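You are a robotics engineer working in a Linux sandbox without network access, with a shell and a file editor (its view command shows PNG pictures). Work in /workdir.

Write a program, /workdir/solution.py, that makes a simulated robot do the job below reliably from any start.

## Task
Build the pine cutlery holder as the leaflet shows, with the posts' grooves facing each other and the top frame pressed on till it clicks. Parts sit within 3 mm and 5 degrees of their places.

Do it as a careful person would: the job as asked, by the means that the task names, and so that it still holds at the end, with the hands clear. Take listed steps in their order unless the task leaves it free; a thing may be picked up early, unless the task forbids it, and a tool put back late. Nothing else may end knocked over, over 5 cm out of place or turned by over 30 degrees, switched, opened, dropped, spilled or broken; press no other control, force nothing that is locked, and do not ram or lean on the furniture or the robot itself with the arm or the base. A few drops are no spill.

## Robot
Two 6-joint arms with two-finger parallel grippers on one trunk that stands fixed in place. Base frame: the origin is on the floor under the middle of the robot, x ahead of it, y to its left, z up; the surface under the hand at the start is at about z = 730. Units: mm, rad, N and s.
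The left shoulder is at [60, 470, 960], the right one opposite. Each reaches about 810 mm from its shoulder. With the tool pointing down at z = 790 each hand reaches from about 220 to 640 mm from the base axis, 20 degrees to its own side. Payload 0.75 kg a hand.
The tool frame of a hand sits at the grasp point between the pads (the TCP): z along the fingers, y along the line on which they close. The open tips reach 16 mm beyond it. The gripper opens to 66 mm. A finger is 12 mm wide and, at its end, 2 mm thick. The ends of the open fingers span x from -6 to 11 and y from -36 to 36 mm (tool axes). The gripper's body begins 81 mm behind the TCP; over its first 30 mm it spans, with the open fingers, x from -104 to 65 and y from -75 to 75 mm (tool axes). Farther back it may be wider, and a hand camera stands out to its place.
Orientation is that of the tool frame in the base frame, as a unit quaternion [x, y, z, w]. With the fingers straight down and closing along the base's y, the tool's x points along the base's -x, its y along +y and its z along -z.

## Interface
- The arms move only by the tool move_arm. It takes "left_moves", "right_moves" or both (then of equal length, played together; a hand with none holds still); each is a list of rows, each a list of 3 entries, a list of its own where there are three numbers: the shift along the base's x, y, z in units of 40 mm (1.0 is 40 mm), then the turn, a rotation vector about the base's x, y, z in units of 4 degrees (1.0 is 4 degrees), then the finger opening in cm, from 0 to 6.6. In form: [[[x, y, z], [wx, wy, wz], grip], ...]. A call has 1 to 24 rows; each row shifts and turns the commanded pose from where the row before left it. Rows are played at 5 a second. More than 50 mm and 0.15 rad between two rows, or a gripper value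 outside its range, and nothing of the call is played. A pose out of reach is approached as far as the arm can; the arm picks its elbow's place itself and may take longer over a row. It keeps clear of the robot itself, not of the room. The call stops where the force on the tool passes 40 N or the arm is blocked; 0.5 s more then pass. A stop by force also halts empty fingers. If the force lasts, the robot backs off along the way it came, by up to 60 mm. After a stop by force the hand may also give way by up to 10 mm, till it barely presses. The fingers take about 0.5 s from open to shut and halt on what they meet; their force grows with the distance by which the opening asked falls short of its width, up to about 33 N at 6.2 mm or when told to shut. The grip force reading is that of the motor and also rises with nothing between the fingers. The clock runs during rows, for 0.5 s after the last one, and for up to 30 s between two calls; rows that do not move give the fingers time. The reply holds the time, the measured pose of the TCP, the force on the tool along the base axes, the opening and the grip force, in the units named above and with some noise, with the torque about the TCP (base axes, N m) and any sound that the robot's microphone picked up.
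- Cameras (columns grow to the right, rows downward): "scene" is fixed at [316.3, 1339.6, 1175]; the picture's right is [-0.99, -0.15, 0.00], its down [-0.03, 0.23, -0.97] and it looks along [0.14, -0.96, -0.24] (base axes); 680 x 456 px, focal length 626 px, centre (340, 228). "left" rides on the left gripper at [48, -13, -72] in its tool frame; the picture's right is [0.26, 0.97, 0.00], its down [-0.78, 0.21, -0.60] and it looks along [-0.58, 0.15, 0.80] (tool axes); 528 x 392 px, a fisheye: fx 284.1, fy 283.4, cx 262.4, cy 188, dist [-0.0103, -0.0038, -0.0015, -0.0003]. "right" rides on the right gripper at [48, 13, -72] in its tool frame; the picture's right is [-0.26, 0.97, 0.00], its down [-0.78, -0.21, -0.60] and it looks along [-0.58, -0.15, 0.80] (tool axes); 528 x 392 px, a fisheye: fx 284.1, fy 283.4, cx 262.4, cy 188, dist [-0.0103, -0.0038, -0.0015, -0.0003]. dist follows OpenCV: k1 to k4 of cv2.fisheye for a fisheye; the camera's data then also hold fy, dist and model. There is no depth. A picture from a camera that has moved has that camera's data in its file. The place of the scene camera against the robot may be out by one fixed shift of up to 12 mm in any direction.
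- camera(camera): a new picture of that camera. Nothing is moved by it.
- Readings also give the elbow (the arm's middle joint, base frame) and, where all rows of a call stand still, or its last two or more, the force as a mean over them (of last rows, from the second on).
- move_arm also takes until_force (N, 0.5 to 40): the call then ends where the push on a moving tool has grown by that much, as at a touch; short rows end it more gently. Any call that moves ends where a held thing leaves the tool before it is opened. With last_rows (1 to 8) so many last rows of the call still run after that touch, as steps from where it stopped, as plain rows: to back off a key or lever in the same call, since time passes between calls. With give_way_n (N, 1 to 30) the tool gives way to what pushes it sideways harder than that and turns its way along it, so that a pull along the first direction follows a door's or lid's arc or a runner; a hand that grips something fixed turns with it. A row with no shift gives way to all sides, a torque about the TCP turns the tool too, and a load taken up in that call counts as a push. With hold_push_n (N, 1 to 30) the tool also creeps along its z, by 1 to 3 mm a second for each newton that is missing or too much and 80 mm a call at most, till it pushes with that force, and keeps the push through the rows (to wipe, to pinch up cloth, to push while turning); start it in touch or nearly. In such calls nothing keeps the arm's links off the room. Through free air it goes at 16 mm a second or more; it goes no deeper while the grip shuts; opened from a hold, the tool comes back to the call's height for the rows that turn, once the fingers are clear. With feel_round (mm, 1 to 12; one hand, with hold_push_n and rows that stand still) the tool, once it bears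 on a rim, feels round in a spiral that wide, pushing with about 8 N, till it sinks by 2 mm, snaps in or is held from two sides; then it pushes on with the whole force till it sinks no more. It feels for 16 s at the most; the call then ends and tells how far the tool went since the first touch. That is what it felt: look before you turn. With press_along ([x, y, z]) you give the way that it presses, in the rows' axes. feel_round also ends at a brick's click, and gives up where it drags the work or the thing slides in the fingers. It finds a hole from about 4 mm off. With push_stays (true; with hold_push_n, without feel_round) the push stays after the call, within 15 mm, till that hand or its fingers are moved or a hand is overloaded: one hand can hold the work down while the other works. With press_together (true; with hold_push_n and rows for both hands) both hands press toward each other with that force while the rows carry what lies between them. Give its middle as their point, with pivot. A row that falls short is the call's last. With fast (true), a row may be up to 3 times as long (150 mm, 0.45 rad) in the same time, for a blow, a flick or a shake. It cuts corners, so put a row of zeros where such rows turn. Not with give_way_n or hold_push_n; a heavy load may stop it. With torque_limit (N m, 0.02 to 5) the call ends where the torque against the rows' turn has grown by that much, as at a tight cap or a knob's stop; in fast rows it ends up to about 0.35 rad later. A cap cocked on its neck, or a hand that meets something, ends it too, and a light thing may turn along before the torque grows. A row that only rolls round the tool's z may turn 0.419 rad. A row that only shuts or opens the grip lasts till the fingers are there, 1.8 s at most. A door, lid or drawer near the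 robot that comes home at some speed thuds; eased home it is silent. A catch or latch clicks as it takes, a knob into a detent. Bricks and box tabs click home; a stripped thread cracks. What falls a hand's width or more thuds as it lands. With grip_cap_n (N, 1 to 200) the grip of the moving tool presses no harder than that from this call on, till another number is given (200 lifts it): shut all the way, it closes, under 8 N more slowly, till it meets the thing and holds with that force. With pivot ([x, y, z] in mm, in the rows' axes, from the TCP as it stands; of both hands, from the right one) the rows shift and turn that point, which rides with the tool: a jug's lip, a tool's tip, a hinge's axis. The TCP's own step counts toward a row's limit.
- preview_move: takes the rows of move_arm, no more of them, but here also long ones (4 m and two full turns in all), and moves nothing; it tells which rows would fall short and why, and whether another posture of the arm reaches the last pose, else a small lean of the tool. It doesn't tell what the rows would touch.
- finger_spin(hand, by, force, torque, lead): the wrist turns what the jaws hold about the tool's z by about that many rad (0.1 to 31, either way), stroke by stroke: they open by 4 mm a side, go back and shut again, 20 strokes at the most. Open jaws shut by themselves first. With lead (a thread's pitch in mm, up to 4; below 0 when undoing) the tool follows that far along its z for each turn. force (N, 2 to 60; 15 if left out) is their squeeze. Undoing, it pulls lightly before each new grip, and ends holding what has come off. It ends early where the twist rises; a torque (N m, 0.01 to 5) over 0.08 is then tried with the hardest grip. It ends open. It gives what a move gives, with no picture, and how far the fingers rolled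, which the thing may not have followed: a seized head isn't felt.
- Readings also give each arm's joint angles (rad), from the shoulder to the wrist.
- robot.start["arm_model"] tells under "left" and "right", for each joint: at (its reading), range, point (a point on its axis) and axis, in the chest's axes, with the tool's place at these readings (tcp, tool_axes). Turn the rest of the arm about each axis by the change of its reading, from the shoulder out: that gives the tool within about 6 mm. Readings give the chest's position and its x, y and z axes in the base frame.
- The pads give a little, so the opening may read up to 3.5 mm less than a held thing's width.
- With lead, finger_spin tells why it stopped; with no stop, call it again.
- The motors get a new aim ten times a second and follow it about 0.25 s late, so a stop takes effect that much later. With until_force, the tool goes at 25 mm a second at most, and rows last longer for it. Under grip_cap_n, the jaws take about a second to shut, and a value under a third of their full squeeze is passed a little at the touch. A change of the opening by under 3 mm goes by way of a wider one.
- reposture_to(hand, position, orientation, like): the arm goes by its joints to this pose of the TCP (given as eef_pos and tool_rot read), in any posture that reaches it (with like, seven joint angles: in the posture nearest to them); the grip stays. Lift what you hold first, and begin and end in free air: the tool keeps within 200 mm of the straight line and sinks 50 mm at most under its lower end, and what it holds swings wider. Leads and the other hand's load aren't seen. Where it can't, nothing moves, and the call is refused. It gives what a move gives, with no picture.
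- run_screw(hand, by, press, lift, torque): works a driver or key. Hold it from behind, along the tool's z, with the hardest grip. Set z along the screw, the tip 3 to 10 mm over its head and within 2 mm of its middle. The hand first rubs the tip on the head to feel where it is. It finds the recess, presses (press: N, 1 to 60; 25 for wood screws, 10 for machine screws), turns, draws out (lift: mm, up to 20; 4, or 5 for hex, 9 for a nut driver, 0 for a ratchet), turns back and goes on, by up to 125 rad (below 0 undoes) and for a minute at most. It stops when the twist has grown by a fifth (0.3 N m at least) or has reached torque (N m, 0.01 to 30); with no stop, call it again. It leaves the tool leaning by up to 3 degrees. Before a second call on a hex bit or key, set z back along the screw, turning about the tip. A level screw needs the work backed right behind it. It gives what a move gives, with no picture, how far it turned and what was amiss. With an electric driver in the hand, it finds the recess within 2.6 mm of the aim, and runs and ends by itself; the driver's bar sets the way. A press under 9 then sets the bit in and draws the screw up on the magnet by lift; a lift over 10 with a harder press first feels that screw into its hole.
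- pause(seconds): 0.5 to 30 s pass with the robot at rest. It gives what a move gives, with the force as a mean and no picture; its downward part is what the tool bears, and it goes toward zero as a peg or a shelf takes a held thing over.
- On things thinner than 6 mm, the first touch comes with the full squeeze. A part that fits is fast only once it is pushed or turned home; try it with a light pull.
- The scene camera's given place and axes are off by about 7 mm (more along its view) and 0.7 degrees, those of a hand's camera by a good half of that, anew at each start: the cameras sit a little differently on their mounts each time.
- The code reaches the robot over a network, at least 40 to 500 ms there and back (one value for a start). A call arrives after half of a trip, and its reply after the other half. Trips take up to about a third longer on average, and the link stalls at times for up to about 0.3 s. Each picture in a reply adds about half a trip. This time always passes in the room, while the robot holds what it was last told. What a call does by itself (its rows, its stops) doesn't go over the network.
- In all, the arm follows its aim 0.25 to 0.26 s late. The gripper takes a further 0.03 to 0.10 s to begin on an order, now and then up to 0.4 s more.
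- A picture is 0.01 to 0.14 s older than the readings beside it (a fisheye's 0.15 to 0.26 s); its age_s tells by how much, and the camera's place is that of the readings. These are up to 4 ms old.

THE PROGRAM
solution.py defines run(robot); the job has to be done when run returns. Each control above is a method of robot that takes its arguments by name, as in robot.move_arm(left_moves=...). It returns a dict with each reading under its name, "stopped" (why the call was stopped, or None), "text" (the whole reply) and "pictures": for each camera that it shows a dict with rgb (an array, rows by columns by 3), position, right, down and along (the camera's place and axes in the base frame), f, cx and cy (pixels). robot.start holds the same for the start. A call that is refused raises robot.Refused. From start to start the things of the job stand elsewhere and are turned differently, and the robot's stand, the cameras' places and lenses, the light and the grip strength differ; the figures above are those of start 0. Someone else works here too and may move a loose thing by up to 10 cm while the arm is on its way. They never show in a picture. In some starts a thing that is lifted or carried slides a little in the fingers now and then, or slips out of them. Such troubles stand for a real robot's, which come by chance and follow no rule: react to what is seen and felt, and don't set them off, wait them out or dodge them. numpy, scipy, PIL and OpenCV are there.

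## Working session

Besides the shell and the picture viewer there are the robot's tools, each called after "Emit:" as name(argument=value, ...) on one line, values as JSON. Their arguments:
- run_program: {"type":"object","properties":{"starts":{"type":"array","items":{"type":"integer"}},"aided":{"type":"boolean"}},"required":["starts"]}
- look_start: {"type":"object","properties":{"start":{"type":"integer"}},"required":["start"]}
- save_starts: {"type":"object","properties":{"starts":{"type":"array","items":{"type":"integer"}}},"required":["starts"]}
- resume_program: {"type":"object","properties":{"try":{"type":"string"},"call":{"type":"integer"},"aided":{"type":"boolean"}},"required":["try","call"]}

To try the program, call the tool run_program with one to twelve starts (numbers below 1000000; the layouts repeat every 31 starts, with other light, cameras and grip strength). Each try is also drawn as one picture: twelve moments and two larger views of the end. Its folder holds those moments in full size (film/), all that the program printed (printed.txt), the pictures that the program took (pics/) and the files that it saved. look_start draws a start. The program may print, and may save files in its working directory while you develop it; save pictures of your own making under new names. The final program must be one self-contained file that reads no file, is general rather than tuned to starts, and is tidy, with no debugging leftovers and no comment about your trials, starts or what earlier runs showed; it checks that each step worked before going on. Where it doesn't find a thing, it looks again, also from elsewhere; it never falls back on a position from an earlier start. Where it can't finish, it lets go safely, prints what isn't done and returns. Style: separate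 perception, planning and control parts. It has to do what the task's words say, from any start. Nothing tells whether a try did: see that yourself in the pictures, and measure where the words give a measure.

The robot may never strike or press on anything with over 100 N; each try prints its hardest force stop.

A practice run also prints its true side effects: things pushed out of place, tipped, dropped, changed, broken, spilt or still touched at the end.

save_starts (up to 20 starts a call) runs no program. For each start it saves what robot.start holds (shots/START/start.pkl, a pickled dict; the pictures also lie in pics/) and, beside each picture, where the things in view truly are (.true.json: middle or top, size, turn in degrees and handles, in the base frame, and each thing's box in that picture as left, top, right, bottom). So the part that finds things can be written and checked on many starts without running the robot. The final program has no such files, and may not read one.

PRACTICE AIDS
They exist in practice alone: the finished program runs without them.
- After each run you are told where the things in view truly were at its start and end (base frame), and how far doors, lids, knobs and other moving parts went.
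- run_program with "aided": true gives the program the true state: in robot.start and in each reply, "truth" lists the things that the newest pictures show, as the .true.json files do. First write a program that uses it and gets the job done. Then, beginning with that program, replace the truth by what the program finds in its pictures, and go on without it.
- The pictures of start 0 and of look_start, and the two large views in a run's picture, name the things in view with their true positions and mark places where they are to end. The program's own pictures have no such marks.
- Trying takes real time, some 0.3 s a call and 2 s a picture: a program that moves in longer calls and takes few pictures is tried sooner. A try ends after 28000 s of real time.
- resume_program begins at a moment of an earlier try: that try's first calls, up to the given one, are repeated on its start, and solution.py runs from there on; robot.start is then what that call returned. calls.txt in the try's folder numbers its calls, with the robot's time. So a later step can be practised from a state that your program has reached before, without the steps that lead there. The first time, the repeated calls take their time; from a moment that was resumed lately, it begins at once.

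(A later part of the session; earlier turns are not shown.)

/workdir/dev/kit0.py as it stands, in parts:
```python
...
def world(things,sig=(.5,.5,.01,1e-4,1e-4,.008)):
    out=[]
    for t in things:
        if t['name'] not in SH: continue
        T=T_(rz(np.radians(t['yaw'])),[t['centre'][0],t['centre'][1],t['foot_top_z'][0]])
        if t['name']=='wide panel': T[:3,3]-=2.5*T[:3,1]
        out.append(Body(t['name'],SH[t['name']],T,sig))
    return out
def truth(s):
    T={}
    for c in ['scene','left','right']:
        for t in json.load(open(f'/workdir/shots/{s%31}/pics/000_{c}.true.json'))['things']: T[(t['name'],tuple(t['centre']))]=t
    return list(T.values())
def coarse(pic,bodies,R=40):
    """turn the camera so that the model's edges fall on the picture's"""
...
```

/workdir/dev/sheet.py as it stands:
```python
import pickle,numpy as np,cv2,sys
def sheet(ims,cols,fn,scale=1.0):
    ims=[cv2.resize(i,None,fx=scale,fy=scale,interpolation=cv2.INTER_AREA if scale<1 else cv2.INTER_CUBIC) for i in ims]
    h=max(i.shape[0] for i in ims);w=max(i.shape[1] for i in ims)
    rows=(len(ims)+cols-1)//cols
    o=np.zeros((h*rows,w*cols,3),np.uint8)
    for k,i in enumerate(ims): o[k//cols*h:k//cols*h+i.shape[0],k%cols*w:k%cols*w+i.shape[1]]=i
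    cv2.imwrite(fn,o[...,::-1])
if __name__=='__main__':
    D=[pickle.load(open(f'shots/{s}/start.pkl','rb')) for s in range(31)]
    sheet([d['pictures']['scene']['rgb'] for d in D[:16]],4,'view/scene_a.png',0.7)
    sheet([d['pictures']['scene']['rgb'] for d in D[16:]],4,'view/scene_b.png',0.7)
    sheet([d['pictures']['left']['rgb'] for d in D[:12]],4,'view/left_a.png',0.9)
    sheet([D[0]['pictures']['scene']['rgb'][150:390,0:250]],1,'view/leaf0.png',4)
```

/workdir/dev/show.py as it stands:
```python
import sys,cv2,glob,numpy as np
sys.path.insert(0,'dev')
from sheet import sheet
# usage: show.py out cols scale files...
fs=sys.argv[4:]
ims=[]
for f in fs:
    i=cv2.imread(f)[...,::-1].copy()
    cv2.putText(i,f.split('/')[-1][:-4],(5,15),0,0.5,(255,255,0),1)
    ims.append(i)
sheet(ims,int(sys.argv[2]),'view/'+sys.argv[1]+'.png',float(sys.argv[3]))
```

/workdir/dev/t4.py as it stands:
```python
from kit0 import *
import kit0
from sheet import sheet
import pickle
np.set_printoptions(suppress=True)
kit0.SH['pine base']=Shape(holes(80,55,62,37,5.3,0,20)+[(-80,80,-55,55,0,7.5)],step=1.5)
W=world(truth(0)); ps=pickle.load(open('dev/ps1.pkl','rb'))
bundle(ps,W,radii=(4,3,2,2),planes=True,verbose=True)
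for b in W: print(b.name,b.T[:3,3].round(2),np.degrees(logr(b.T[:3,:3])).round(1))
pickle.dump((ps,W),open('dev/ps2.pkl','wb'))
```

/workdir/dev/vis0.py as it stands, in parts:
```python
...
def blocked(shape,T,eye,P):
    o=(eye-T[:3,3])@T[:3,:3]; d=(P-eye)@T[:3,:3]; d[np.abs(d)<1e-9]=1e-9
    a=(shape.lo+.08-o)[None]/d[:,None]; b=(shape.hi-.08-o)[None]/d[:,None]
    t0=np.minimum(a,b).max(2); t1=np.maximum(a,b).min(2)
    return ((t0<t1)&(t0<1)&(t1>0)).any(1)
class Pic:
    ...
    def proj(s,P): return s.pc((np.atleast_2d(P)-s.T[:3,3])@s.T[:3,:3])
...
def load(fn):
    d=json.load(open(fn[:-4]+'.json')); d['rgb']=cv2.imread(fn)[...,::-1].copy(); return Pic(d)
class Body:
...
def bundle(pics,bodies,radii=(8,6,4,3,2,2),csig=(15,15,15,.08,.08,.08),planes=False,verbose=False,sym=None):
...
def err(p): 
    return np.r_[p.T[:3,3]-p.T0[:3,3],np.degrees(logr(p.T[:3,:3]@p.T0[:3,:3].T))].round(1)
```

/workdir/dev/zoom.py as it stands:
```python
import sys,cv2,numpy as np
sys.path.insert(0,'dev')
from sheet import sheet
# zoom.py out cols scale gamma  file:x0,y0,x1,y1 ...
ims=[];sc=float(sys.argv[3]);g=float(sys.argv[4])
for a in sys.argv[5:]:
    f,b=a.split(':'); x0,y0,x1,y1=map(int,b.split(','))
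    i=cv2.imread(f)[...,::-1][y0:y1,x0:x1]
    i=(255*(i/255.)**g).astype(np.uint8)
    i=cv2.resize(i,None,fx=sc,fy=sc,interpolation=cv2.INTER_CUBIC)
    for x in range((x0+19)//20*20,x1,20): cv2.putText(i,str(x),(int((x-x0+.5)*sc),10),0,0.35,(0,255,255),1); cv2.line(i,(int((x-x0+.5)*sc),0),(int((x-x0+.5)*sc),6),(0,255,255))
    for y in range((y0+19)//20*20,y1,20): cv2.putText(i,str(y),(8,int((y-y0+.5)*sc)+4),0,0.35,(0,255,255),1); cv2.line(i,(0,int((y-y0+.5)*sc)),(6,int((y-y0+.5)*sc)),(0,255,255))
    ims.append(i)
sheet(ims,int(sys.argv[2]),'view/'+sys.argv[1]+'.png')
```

View /workdir/view/a.png

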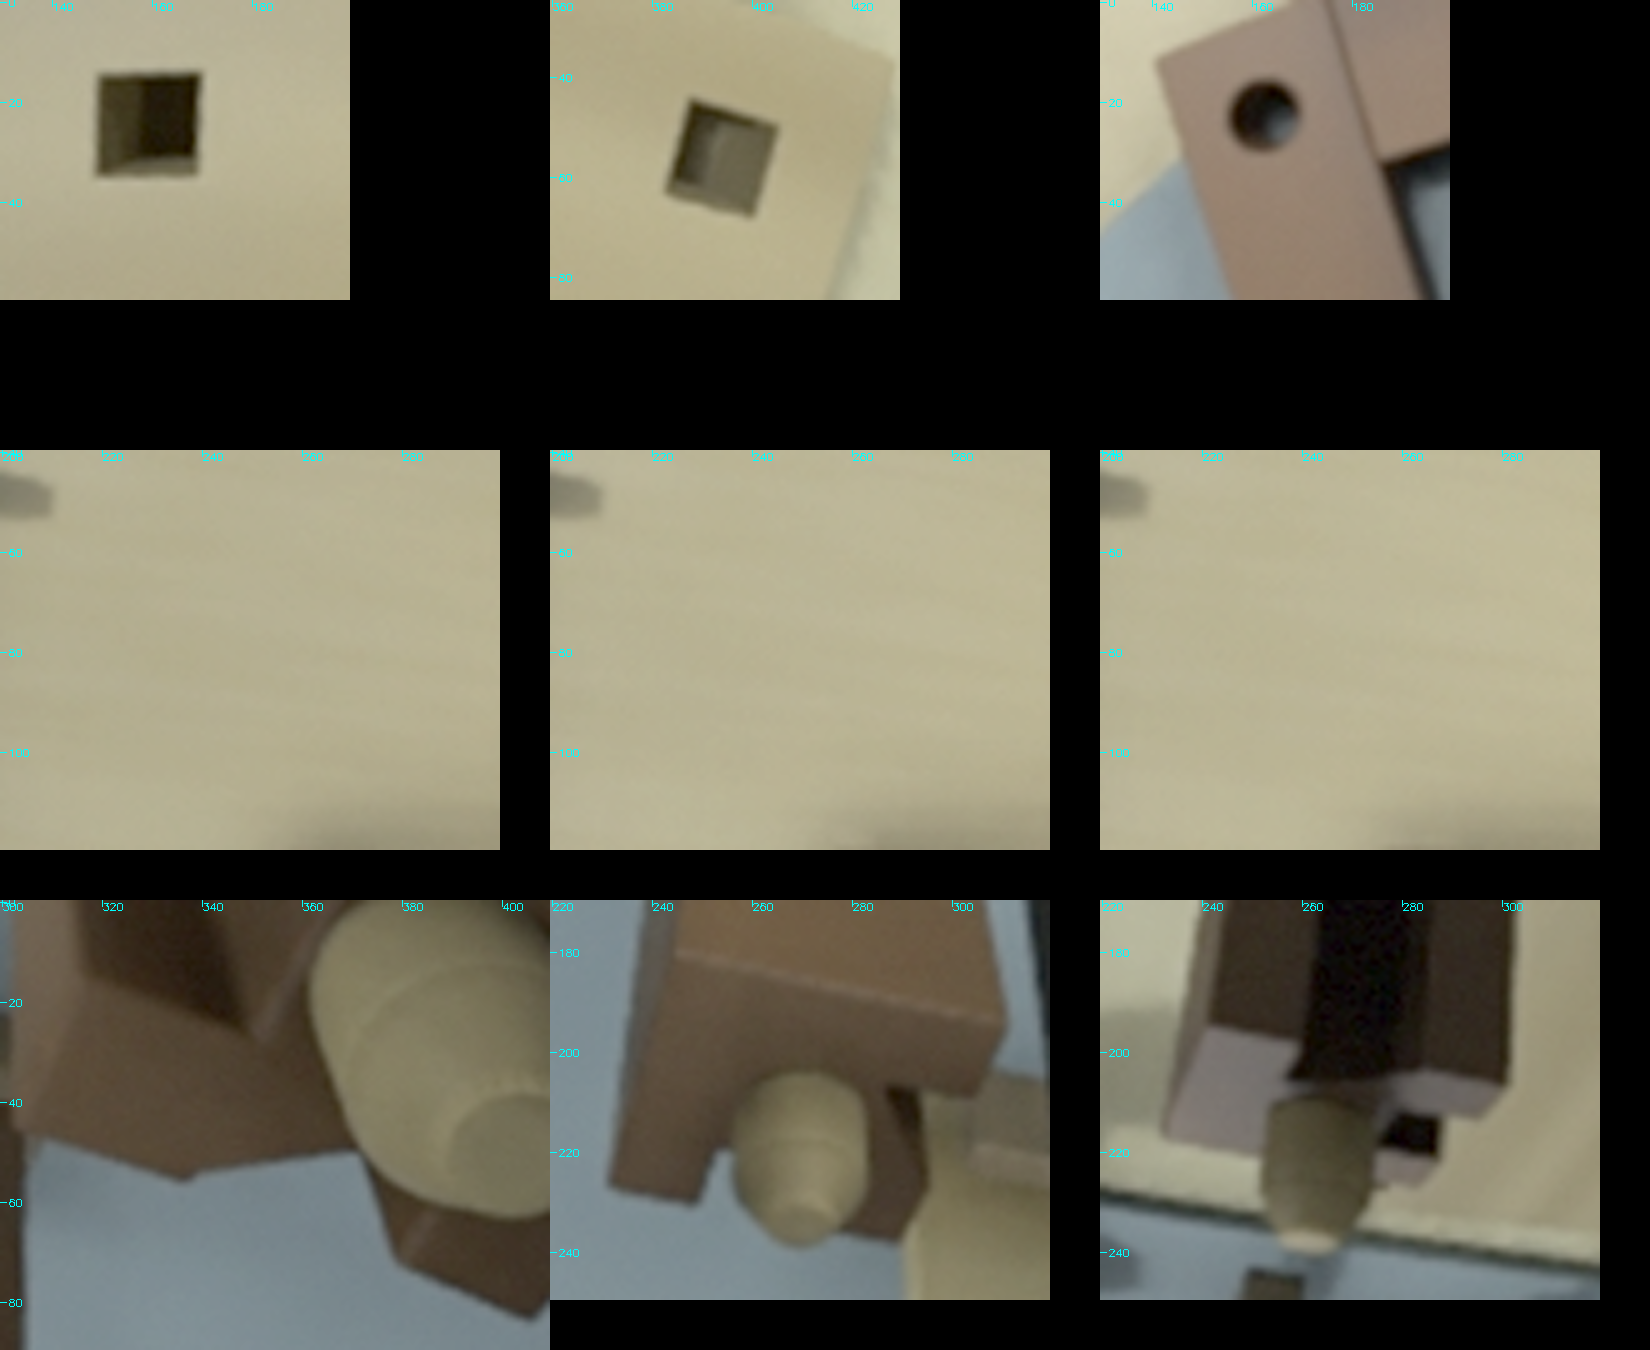

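```bash
cd /workdir; python dev/t4.py;  python dev/show.py a 3 1.0 runs/007_start0/pics/0{14,15,16,19,20,21,25,26,27}_right.png
```

```text
4 40659 inl 0.7953256267903382 med 0.19492133845311183
3 40445 inl 0.823807051431078 med 0.1758922513883944
2 40399 inl 0.8481894945661478 med 0.16435848554603893
2 40401 inl 0.8481265710300874 med 0.1647695755787536
('corner post', 'x', 3.5) -> 3.36 +- 0.07
('corner post', 'x', 4.0) -> 3.92 +- 0.2
('corner post', 'x', 9.0) -> 8.78 +- 0.03
('corner post', 'y', 3.5) -> 3.35 +- 0.05
('corner post', 'y', 4.0) -> 3.72 +- 0.23
('corner post', 'y', 9.0) -> 8.81 +- 0.03
('corner post', 'z', 12.0) -> 12.88 +- 0.36
('corner post', 'z', 100.0) -> 100.73 +- 0.31
('narrow panel', 'x', 32.5) -> 32.3 +- 0.09
('narrow panel', 'y', 3.0) -> 2.9 +- 0.04
('narrow panel', 'z', 0.0) -> 0.38 +- 0.49
('narrow panel', 'z', 87.5) -> 86.53 +- 0.26
('panel board', 'x', 145.0) -> 144.49 +- 0.2
('panel board', 'y', 135.0) -> 134.67 +- 0.2
('panel board', 'z', 0.0) -> 0.13 +- 0.33
('panel board', 'z', 8.0) -> 6.74 +- 0.26
('pine base', 'x', 56.7) -> 56.43 +- 0.13
('pine base', 'x', 67.3) -> 67.59 +- 0.14
('pine base', 'x', 80.0) -> 79.93 +- 0.08
('pine base', 'y', 31.7) -> 31.4 +- 0.12
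('pine base', 'y', 42.3) -> 42.61 +- 0.13
('pine base', 'y', 55.0) -> 54.91 +- 0.07
('pine base', 'z', 0.0) -> 1.43 +- 0.26
('pine base', 'z', 20.0) -> 18.91 +- 0.24
('post board', 'x', 145.0) -> 145.08 +- 0.19
('post board', 'y', 135.0) -> 135.23 +- 0.18
('post board', 'z', 0.0) -> 0.12 +- 0.32
('post board', 'z', 8.0) -> 6.17 +- 0.28
('top frame', 'x', 6.0) -> 6.03 +- 0.15
('top frame', 'x', 52.0) -> 52.83 +- 0.12
('top frame', 'x', 73.0) -> 72.57 +- 0.17
('top frame', 'y', 27.0) -> 26.99 +- 0.08
('top frame', 'y', 47.0) -> 46.81 +- 0.1
('top frame', 'z', 0.0) -> 0.22 +- 0.32
('top frame', 'z', 10.0) -> 9.08 +- 0.28
('top frame', 'z', 28.0) -> 27.33 +- 0.4
('wide panel', 'x', 3.5) -> 3.46 +- 0.05
('wide panel', 'x', 7.5) -> 8.2 +- 0.05
('wide panel', 'x', 57.5) -> 57.35 +- 0.08
('wide panel', 'y', 3.0) -> 3.07 +- 0.04
('wide panel', 'y', 8.0) -> 7.82 +- 0.11
('wide panel', 'z', 0.0) -> 0.96 +- 0.37
('wide panel', 'z', 76.0) -> 76.47 +- 0.55
('wide panel', 'z', 87.5) -> 86.46 +- 0.29
pine base [479.78 100.15 730.  ] [-0.  -0.  97.6]
corner post [394.67 462.27 738.  ] [-0. -0. -0.]
corner post [394.21 396.08 738.  ] [ -0.   -0.  -89.9]
corner post [393.88 330.1  738.  ] [ -0.    0.  179.7]
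corner post [393.43 264.16 738.  ] [-0.   0.  -0.3]
wide panel [479.24 361.53 738.  ] [-0.  -0.  89.7]
wide panel [564.38 360.97 738.  ] [ 0.  -0.  89.6]
narrow panel [ 369.95 -127.81  738.  ] [  0.   -0.  -86.4]
narrow panel [ 454.86 -122.15  738.  ] [  0.   -0.  -86.5]
narrow panel [ 539.46 -117.11  738.  ] [ -0.   -0.  -86.3]
top frame [ 369.15 -271.91  738.  ] [   0.    -0.  -106.7]
post board [478.94 361.79 730.  ] [  0.    0.  -90.4]
panel board [ 459.11 -197.03  730.  ] [ -0.   -0.  -86.4]
```

View /workdir/view/a.png

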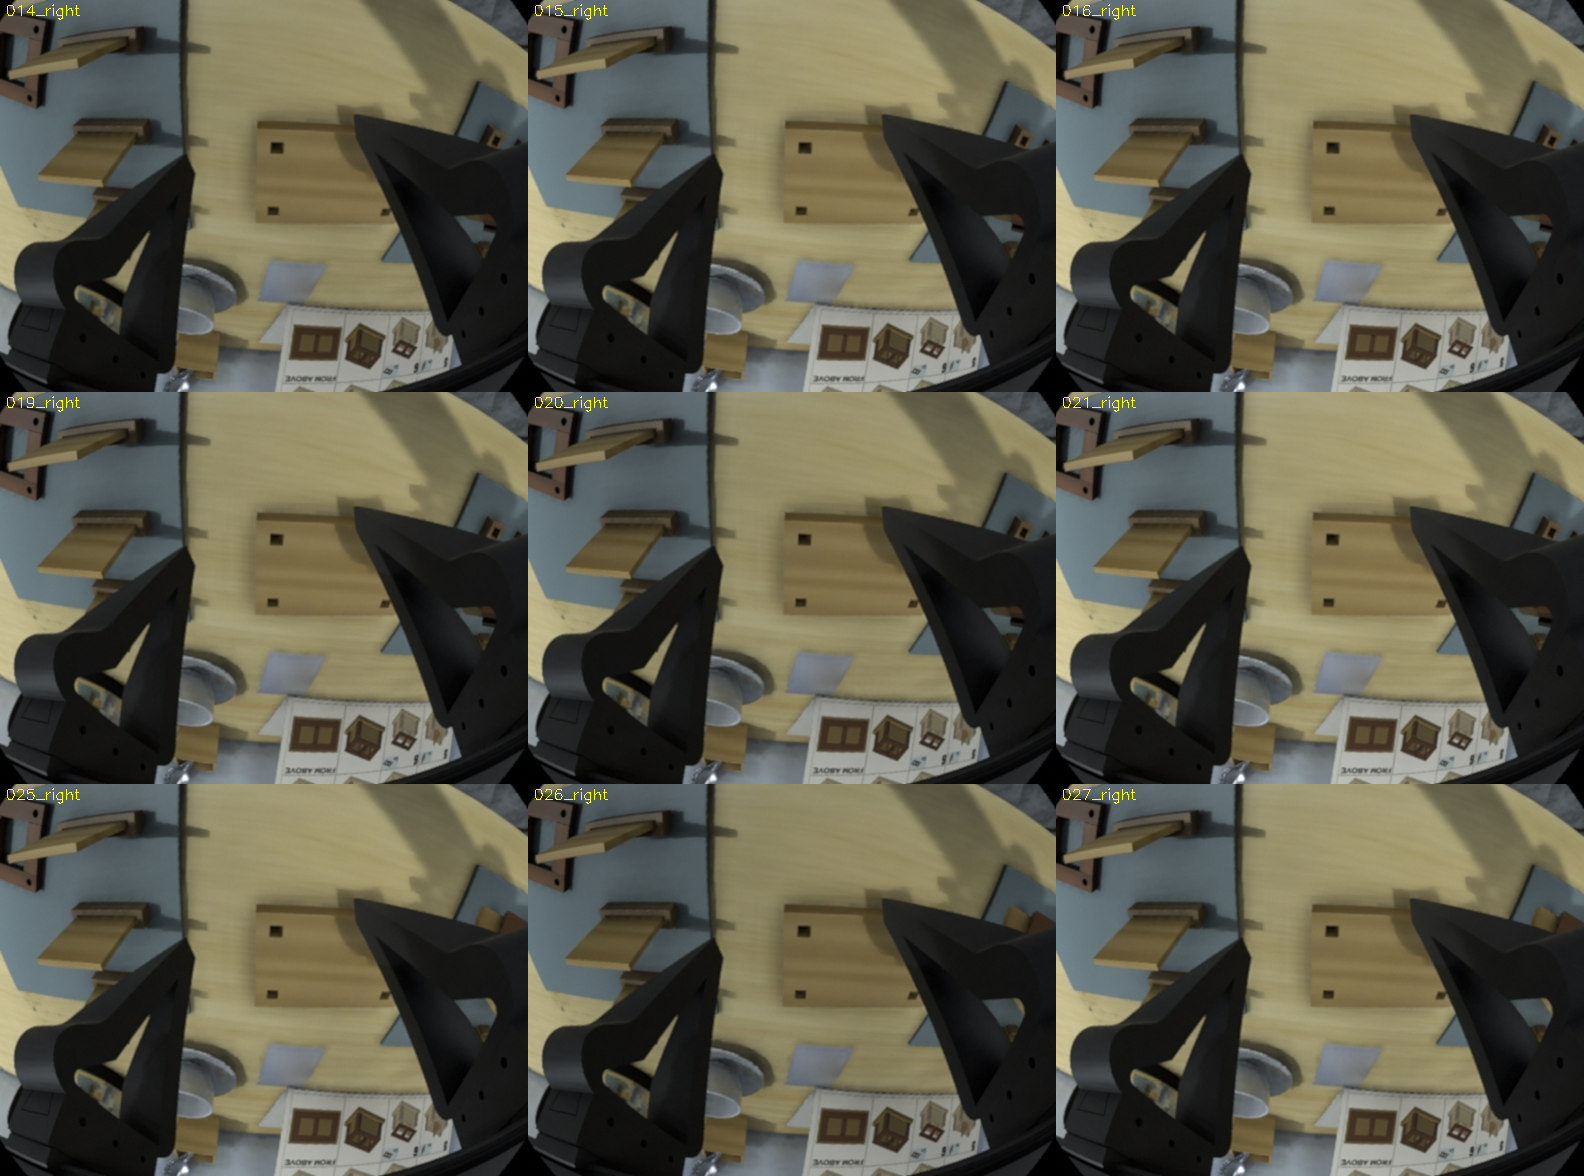

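```bash
cd /workdir; cat > dev/t5.py <<'E'
from vis0 import *
from sheet import sheet
import pickle
ims=[]
for side in('left','right'):
    A=np.array([pickle.load(open(f'shots/{s}/start.pkl','rb'))['pictures'][side]['rgb'] for s in range(31)]).astype(float)
    m=np.median(A,0); cv2.imwrite(f'view/med_{side}.png',m[...,::-1].astype(np.uint8))
E
python dev/t5.py; python dev/zoom.py a 1 3 0.55 runs/004_start0/pics/025_left.png:0,90,528,392 runs/007_start0/pics/014_right.png:0,90,528,392
```

```text
(no output)
```

View /workdir/view/a.png

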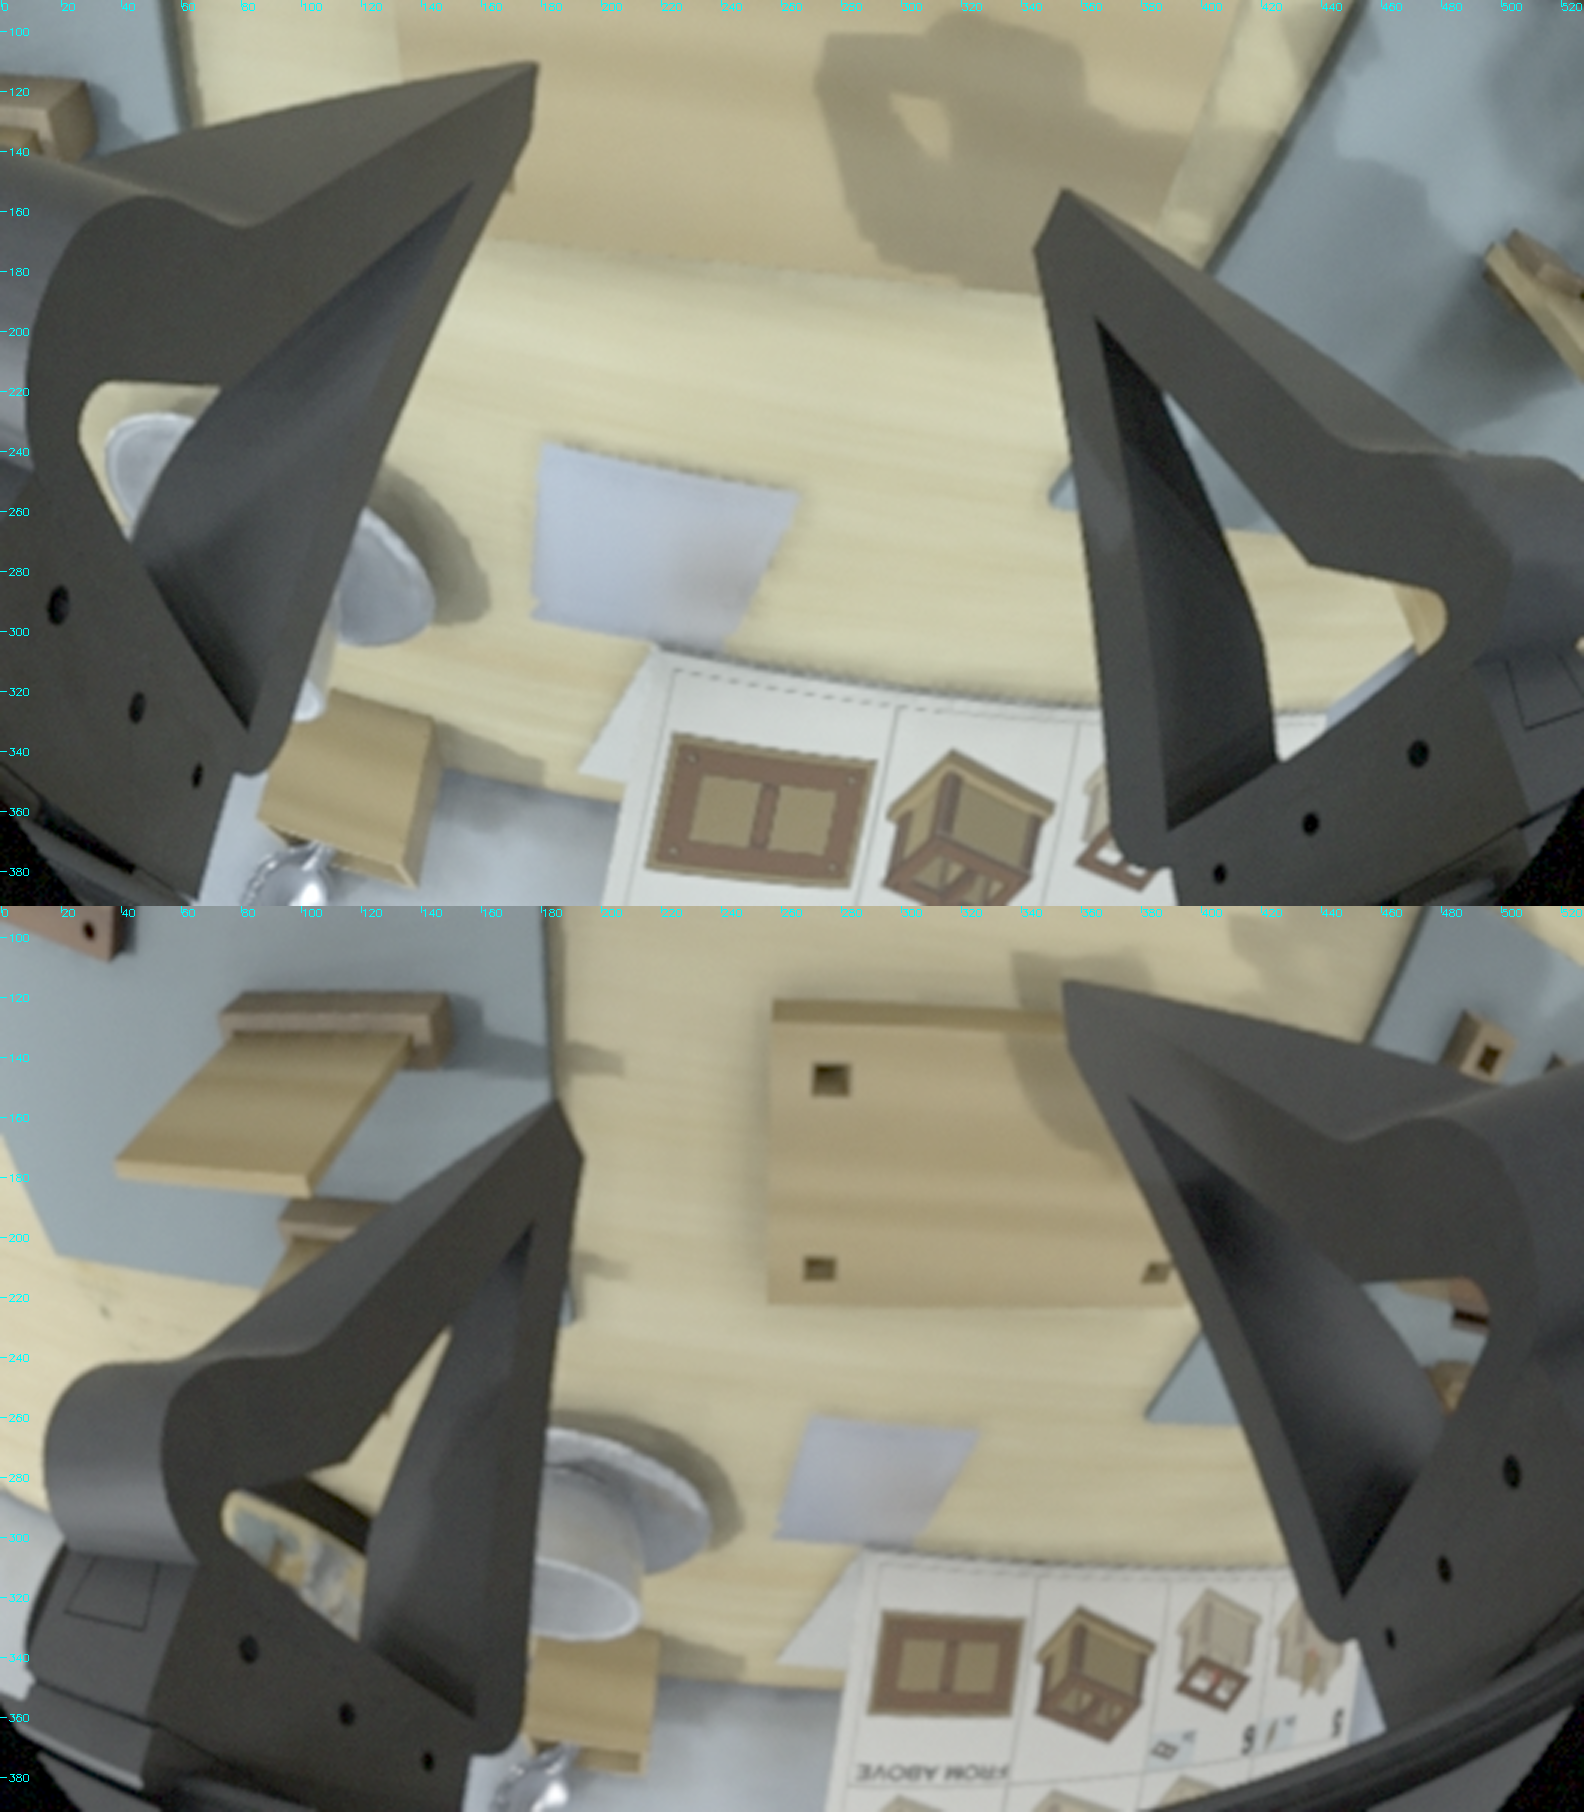

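```bash
cd /workdir; cat > dev/t6.py <<'E'
from kit0 import *
from sheet import sheet
import pickle
ims=[]
for s in range(0,31,2):
    d=pickle.load(open(f'shots/{s}/start.pkl','rb'))['pictures']['left' if s%4 else 'right']['rgb']
    ims.append(d)
sheet(ims,4,'view/a.png',.75)
E
python dev/t6.py
```

```text
(no output)
```

View /workdir/view/a.png

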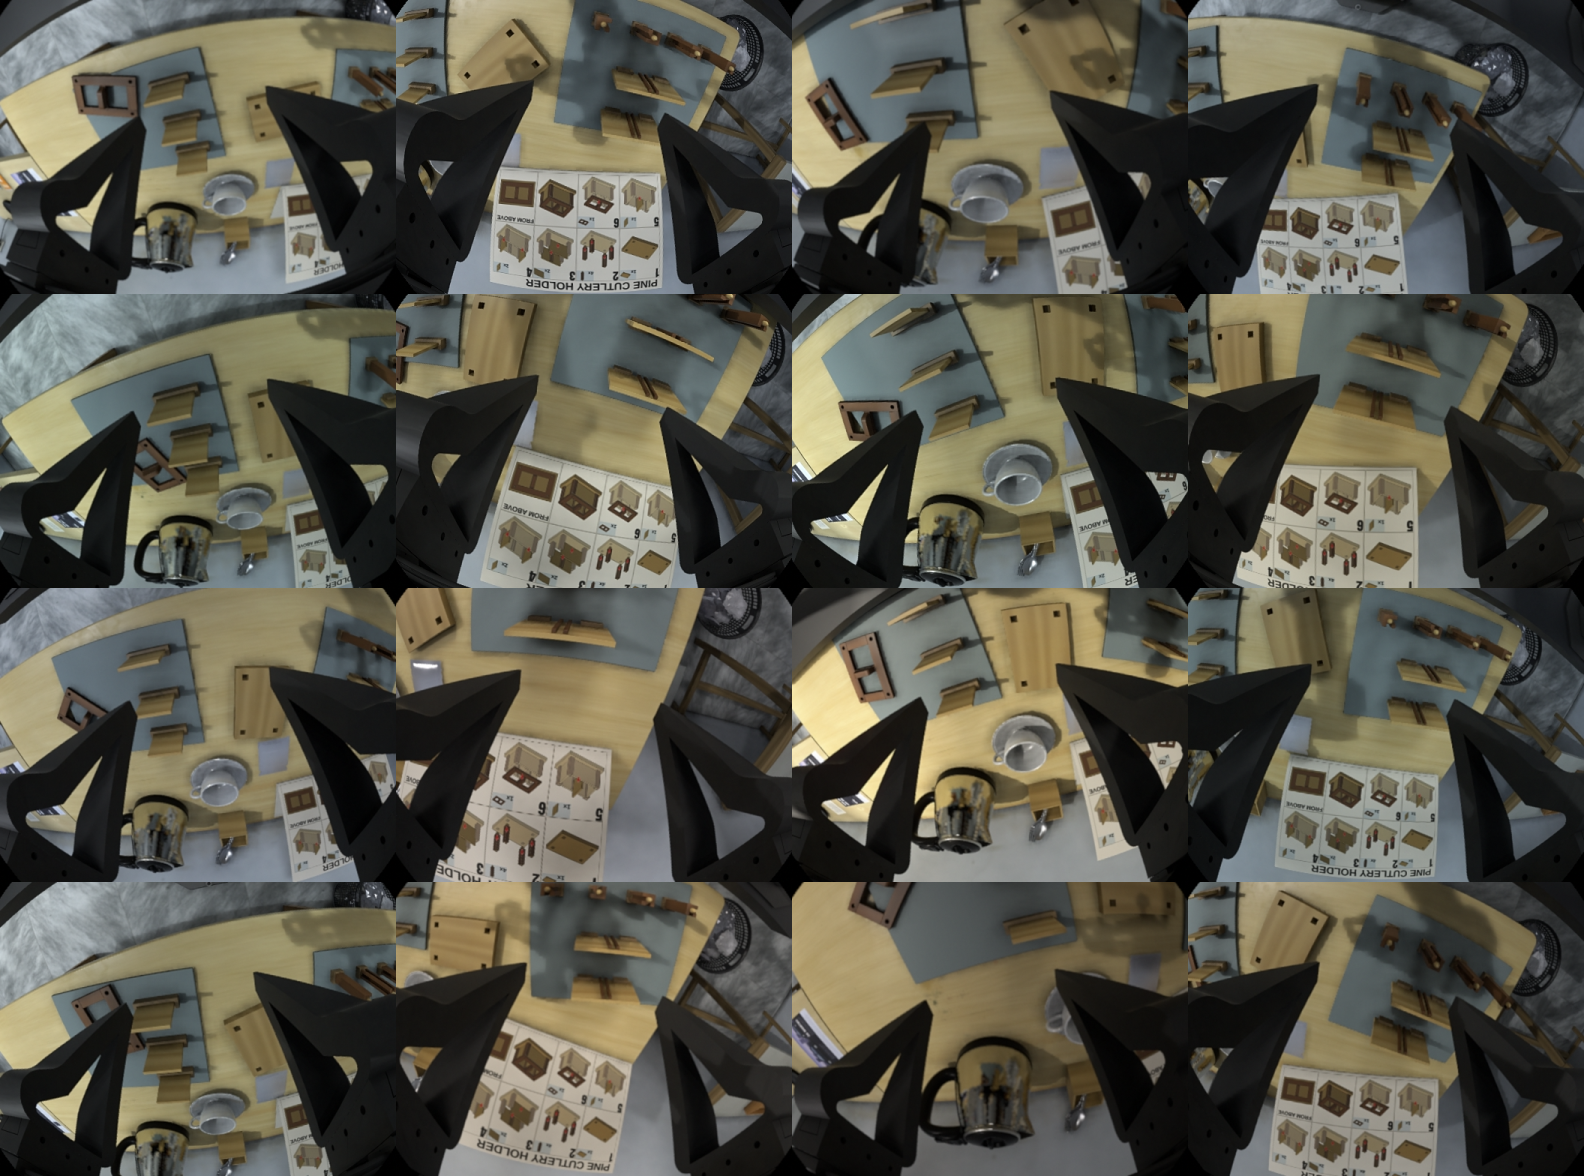

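```bash
cd /workdir; cat > dev/t7.py <<'E'
from kit0 import *
from sheet import sheet
import pickle
np.set_printoptions(suppress=True,precision=2,linewidth=200)
ims=[]
X,Y=np.meshgrid(np.arange(800,50,-4.),np.arange(600,-700,-4.),indexing='ij'); G=np.c_[X.ravel(),Y.ravel(),np.full(X.size,730)]
out={}
for s in range(31):
    W=world(truth(s)); D=pickle.load(open(f'shots/{s}/start.pkl','rb')); o=np.zeros(X.shape+(3,),np.uint8)
    for side in('left','right'):
        p=Pic(D['pictures'][side])
        try: coarse(p,W); q=bundle([p],[Body(b.name,b.shape,b.T) for b in W],radii=(4,3,2))
        except Exception as e: continue
        out[s,side]=(p.T,q); print(s,side,err(p),round(q,2),end=' | ')
        uv=p.proj(G).astype(np.float32).reshape(X.shape+(2,))
        im=cv2.remap(p.rgb,uv[...,0],uv[...,1],cv2.INTER_LINEAR); m=im.max(2)>o.max(2); o[m]=im[m]
    for x in range(100,800,100): cv2.line(o,(0,(800-x)//4),(6,(800-x)//4),(255,0,0)); 
    cv2.line(o,(0,(800-200)//4),(330,(800-200)//4),(255,0,0))
    cv2.putText(o,str(s),(10,15),0,.5,(255,255,0)); ims.append(o); print()
pickle.dump(out,open('dev/startposes.pkl','wb'))
sheet(ims,5,'view/a.png')
E
python dev/t7.py
```

```text
0 left [-1.9 -3.3  2.8  0.6 -1.6  0.2] 0.76 | 0 right [-5.9 -0.7  5.4 -0.7 -2.3  3.4] 0.68 | 
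1 left [-1.8  2.8  6.5 -0.4  2.5  1.6] 0.76 | 1 right [ 1.3  1.3 -0.9  3.1  0.7  0.8] 0.76 | 
2 left [-1.2 -0.7  1.9 -0.4 -0.6 -1.4] 0.77 | 2 right [ 3.2  1.6 -2.8 -0.5  0.7  6.2] 0.6 | 
3 left [ 7.7  0.7 -9.1  0.9 -1.4  2.1] 0.78 | 3 right [ 9.3 -3.2  0.5  0.1  3.1  1. ] 0.65 | 
4 left [-5.2 -4.2  4.5 -0.8 -1.1  2.4] 0.71 | 4 right [-6.1 -0.   1.9 -2.2 -1.5  5.8] 0.68 | 
5 left [18.6  3.   1.3  1.   3.8  1.5] 0.75 | 5 right [ 1.4 -2.9  5.6 -2.5  0.8  3.3] 0.79 | 
6 left [ 8.9  6.1 -0.7  2.6  2.7  2. ] 0.77 | 6 right [ 1.5  3.5  9.  -0.5  1.3 -2. ] 0.71 | 
7 left [ 1.6 -3.8 -7.4  5.3 -4.4 -4. ] 0.72 | 7 right [-3.3  4.4 -4.1  1.4 -1.  -2.9] 0.78 | 
8 left [-0.8  5.6 -1.7  1.2 -0.4 -3. ] 0.72 | 8 right [ 2.   0.2 -0.7 -2.7 -1.1 -2. ] 0.81 | 
9 left [ 2.   0.4  0.3  2.7 -1.1  1.1] 0.8 | 9 right [ 8.8  6.3 -5.6 -3.8 -1.2 -2.9] 0.8 | 
10 left [-4.8 -2.8  9.6 -3.7  1.   0.4] 0.82 | 10 right [-2.   2.5  2.1 -1.  -0.  -0.2] 0.67 | 
11 left [ 8.4 -6.3 -9.2  1.3 -1.8  1.7] 0.73 | 11 right [ 8.4 -2.7 -1.2  0.5  2.4  2.2] 0.78 | 
12 left [19.6 15.2  1.2 -3.5  2.1  3.9] 0.41 | 12 right [ 8.  -2.7  1.5  0.4  3.3 -2.5] 0.8 | 
13 left [ 2.7  6.7 -0.5  0.2  1.5 -1.8] 0.78 | 13 right [ 5.   2.9 -5.  -4.6 -0.7 -2.9] 0.81 | 
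14 left [ 4.6  0.4  4.7 -1.3  0.6  0.7] 0.74 | 14 right [-0.9 -3.6  8.5  0.3  1.2  2.1] 0.81 | 
15 left [-2.9  1.7  7.2 -0.4  2.2  0.3] 0.81 | 15 right [ 0.   6.5 -4.8  1.8 -1.3 -4.1] 0.78 | 
16 left [-8.7 -9.4 -3.   0.7 -4.9 -2. ] 0.67 | 16 right [ 4.7 -6.4 -0.2  1.5  2.3  1.7] 0.75 | 
17 left [-0.2 -5.   3.6  1.6 -1.2  2.7] 0.81 | 
18 left [ 2.8  3.1 -3.   2.1 -0.4 -2. ] 0.8 | 18 right [10.9 -3.7 -1.9 -4.5 -1.5  1.3] 0.81 | 
19 left [ 3.8  0.1  6.2  3.1  1.2 -1.4] 0.78 | 19 right [ 3.4 -5.3  1.9 -0.2  1.1  2.3] 0.84 | 
20 left [-1.4  1.9  6.2  1.   1.8 -0.6] 0.81 | 20 right [ 2.3  7.9  0.3 -0.1 -1.3 -5.9] 0.78 | 
21 left [-3.  -0.9 -3.7 -0.2 -1.4  1.1] 0.73 | 21 right [-1.3 -0.2 -0.6 -1.1 -1.3 -1. ] 0.8 | 
22 left [10.7  5.7 -3.5  2.5  1.2  2.6] 0.75 | 22 right [-6.7  7.5 -4.6 -2.8 -3.3 -1.6] 0.77 | 
23 left [-5.5 -5.9  4.3 -1.3 -1.5  3.2] 0.73 | 23 right [ 1.3 -7.1  1.7  0.9  2.2  1.7] 0.8 | 
24 left [-1.6 -2.3  3.6 -2.1  1.   5.1] 0.8 | 24 right [-3.6  1.3  6.7  2.1  3.   0.3] 0.77 | 
25 left [-3.3  0.1 -0.7  3.4 -2.1 -4.8] 0.73 | 25 right [ 5.3 -1.  -2.9 -2.5 -0.3 -1.1] 0.75 | 
26 left [ 4.9 -3.8  0.5  1.1  0.8  5.2] 0.81 | 26 right [-6.5  9.8  5.7  3.3 -0.4 -2.5] 0.75 | 
27 left [ 4.2  8.   0.1  1.8  1.  -2.8] 0.75 | 27 right [  6.3   1.2 -10.9  -6.1  -2.2   1.3] 0.82 | 
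28 left [ 3.5 -4.   3.  -0.1  0.2  4.4] 0.74 | 28 right [-3.   4.3  1.3 -2.5 -2.5 -0.4] 0.69 | 
29 left [-6.5 -3.1  6.5 -2.7 -0.6 -2.9] 0.77 | 29 right [ 0.1  5.3  1.3  1.4  1.7 -1.7] 0.7 | 
30 left [-2.   0.1  4.5 -4.4  1.7  2.6] 0.79 | 30 right [ 2.2  1.7  1.9 -1.2 -2.4  1.4] 0.77 | 
```

View /workdir/view/a.png

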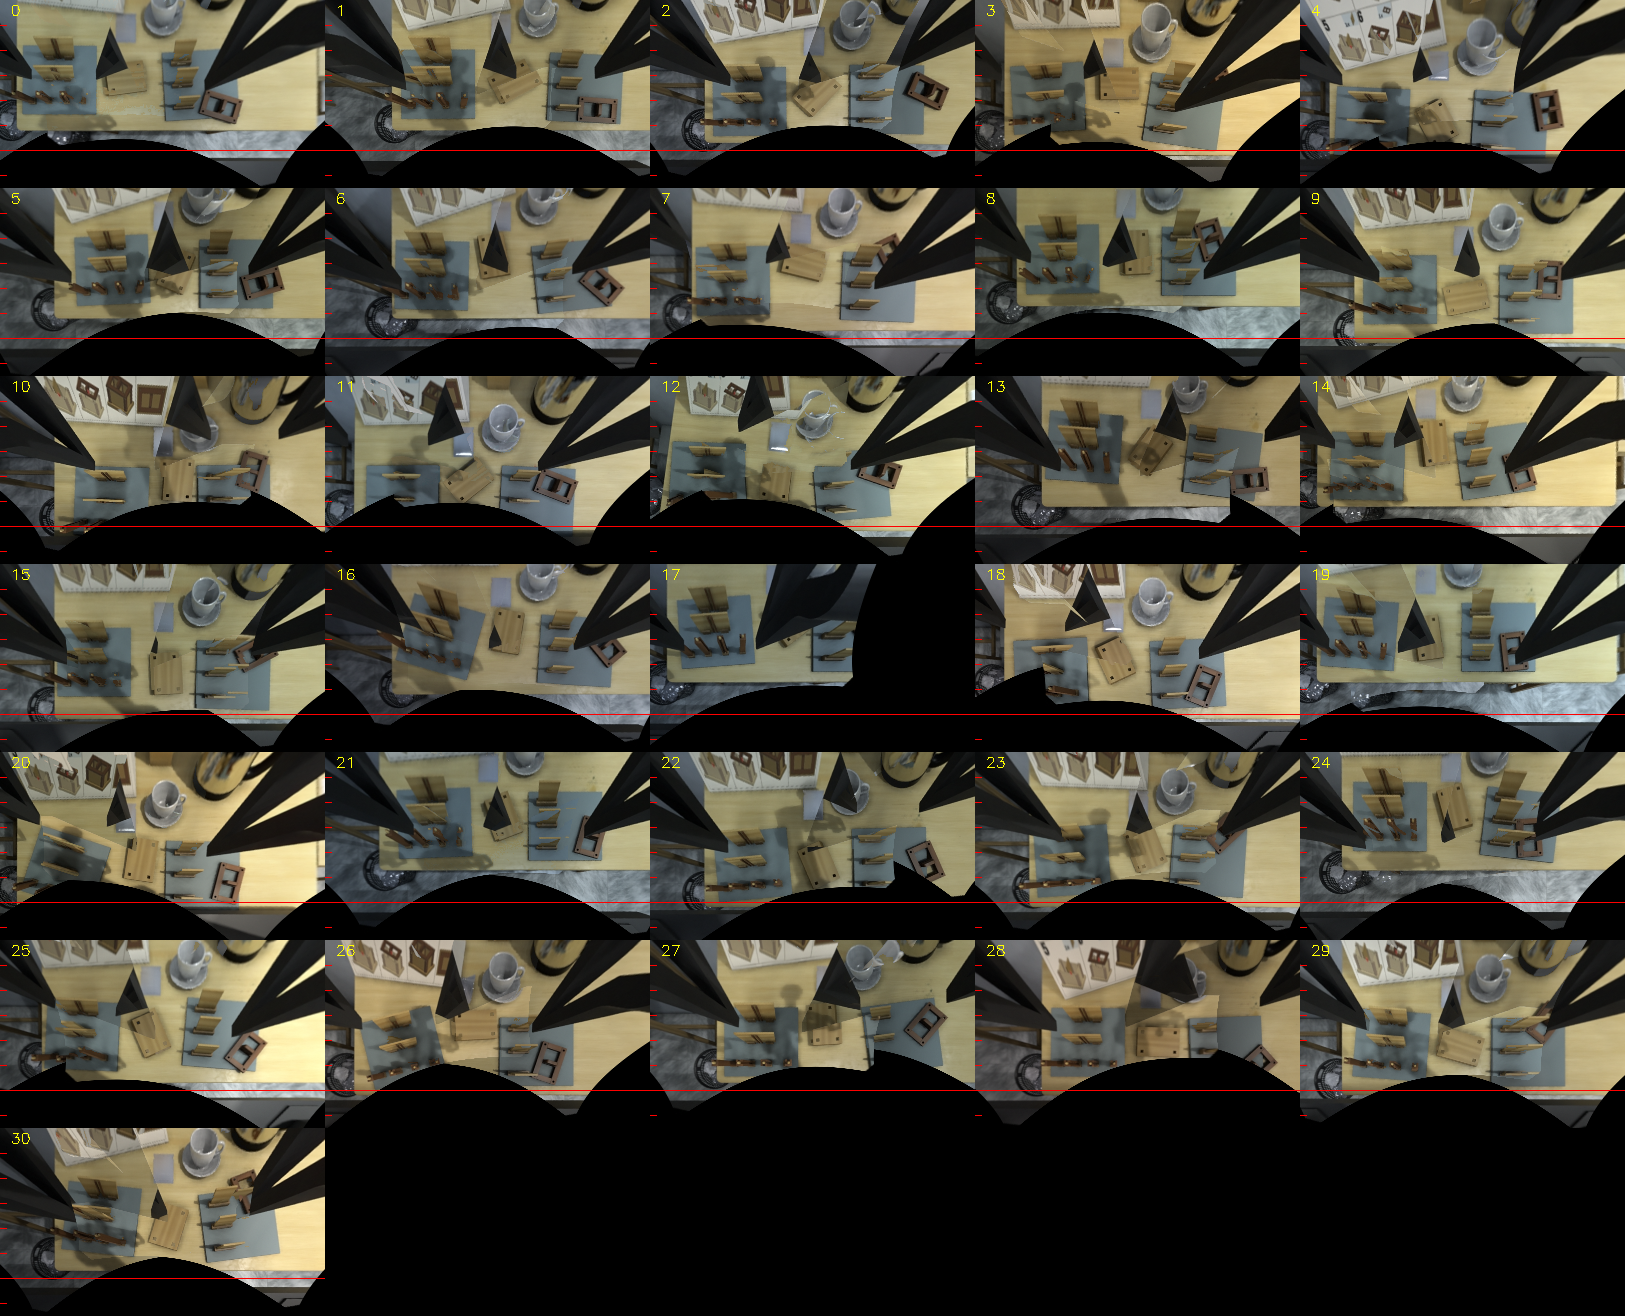

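```bash
cd /workdir; cat > dev/t8.py <<'E'
from kit0 import *
from sheet import sheet
import pickle
np.set_printoptions(suppress=True,precision=2,linewidth=220)
out=pickle.load(open('dev/startposes.pkl','rb')); rng=np.random.default_rng(0)
rows=[]; sc=np.zeros((900,1500,3),np.uint8); sc2=sc.copy()
col={'table':(255,255,150),'board':(80,160,255),'base':(255,160,0),'panel':(0,255,0),'post':(255,0,0),'frame':(255,0,255)}
for (s,side),(T,q) in out.items():
    if q<.6: continue
    W=world(truth(s)); p=Pic(pickle.load(open(f'shots/{s}/start.pkl','rb'))['pictures'][side]); p.T=T
    L=np.log(cv2.GaussianBlur(p.rgb.astype(np.float32),(0,0),1)+4); F=np.dstack([L[...,0]-L[...,1],L[...,1]-L[...,2],L[...,1]])
    pts={k:[] for k in col}
    for b in W:
        U=rng.uniform(-1,1,(200,3))
        if 'board' in b.name: P=U*[130,120,0]+[0,0,8.01]; k='board'
        elif 'base' in b.name: P=U*[50,48,0]+[0,0,20.01]; k='base'; Q=U*[100,90,0]; pts['table'].append(Q@b.T[:3,:3].T*0+Q+[b.T[0,3]-30,b.T[1,3],730.01])
        elif 'panel' in b.name: P=np.c_[np.sign(U[:,0])*(14+np.abs(U[:,0])*14),np.sign(U[:,1])*3.01,55+U[:,2]*25]; k='panel'
        elif 'post' in b.name: P=np.c_[np.where(U[:,0]>0,-9.01,U[:,1]*5),np.where(U[:,0]>0,U[:,1]*5,-9.01),60+U[:,2]*30]; k='post'
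        else: P=np.c_[U[:,0]*50,np.sign(U[:,1])*37,np.full(200,10.01)]; k='frame'
        pts[k].append(P@b.T[:3,:3].T+b.T[:3,3])
    R={}
    for k,P in pts.items():
        if not P: continue
        P=np.concatenate(P); uv=p.proj(P); i=(uv>0).all(1)&(uv<[527,391]).all(1); P,uv=P[i],uv[i].round().astype(int)
        i=p.dark[uv[:,1],uv[:,0]]==0
        for o in W: i&=~blocked(o.shape,o.T,p.T[:3,3],P)
        if i.sum()>20: R[k]=F[uv[i,1],uv[i,0]]
    # white reference: the commonest bright yellowish colour
    m=(F[...,1]>.2)&(F[...,2]>np.percentile(F[...,2],70)); ref=np.median(F[m],0)
    rows.append((s,side,ref,R))
    for k,v in R.items():
        for im,w in((sc,v[:60]),(sc2,(v-ref)[:60]+[.08,.4,0])):
            for a,b_,_ in w: cv2.circle(im,(int(400+a*1200),int(750-b_*700)),1,col[k],-1)
for k in col:
    A=np.concatenate([R[k] for _,_,ref,R in rows if k in R]); B=np.concatenate([R[k]-ref for _,_,ref,R in rows if k in R])
    print(k,'raw',np.percentile(A,[10,50,90],axis=0).T.ravel(),'rel',np.percentile(B,[10,50,90],axis=0).T.ravel())
print(np.percentile([r[2] for r in rows],[0,10,50,90,100],axis=0))
sheet([sc,sc2],2,'view/a.png',.55)
E
python dev/t8.py
```

```text
table raw [0.03 0.07 0.11 0.25 0.32 0.38 4.53 4.95 5.14] rel [-0.01  0.    0.02 -0.06  0.01  0.04 -0.44 -0.06  0.11]
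board raw [-0.16 -0.11 -0.04 -0.05 -0.    0.08  4.08  4.56  4.83] rel [-0.2  -0.18 -0.12 -0.34 -0.33 -0.27 -0.93 -0.42 -0.2 ]
base raw [0.09 0.13 0.18 0.34 0.4  0.46 4.42 4.77 4.92] rel [ 0.04  0.06  0.08  0.02  0.08  0.12 -0.56 -0.24 -0.09]
panel raw [0.07 0.13 0.18 0.32 0.43 0.51 4.21 4.46 4.7 ] rel [ 0.04  0.07  0.09  0.01  0.12  0.18 -0.78 -0.55 -0.32]
post raw [0.15 0.27 0.35 0.21 0.37 0.49 3.56 3.9  4.21] rel [ 0.09  0.22  0.27 -0.1   0.07  0.16 -1.44 -1.08 -0.8 ]
frame raw [0.13 0.19 0.25 0.11 0.18 0.27 4.17 4.39 4.62] rel [ 0.05  0.13  0.18 -0.21 -0.13 -0.06 -0.85 -0.62 -0.48]
[[-0.01  0.24  4.84]
 [ 0.02  0.28  4.88]
 [ 0.07  0.32  4.99]
 [ 0.11  0.37  5.17]
 [ 0.14  0.41  5.22]]
```

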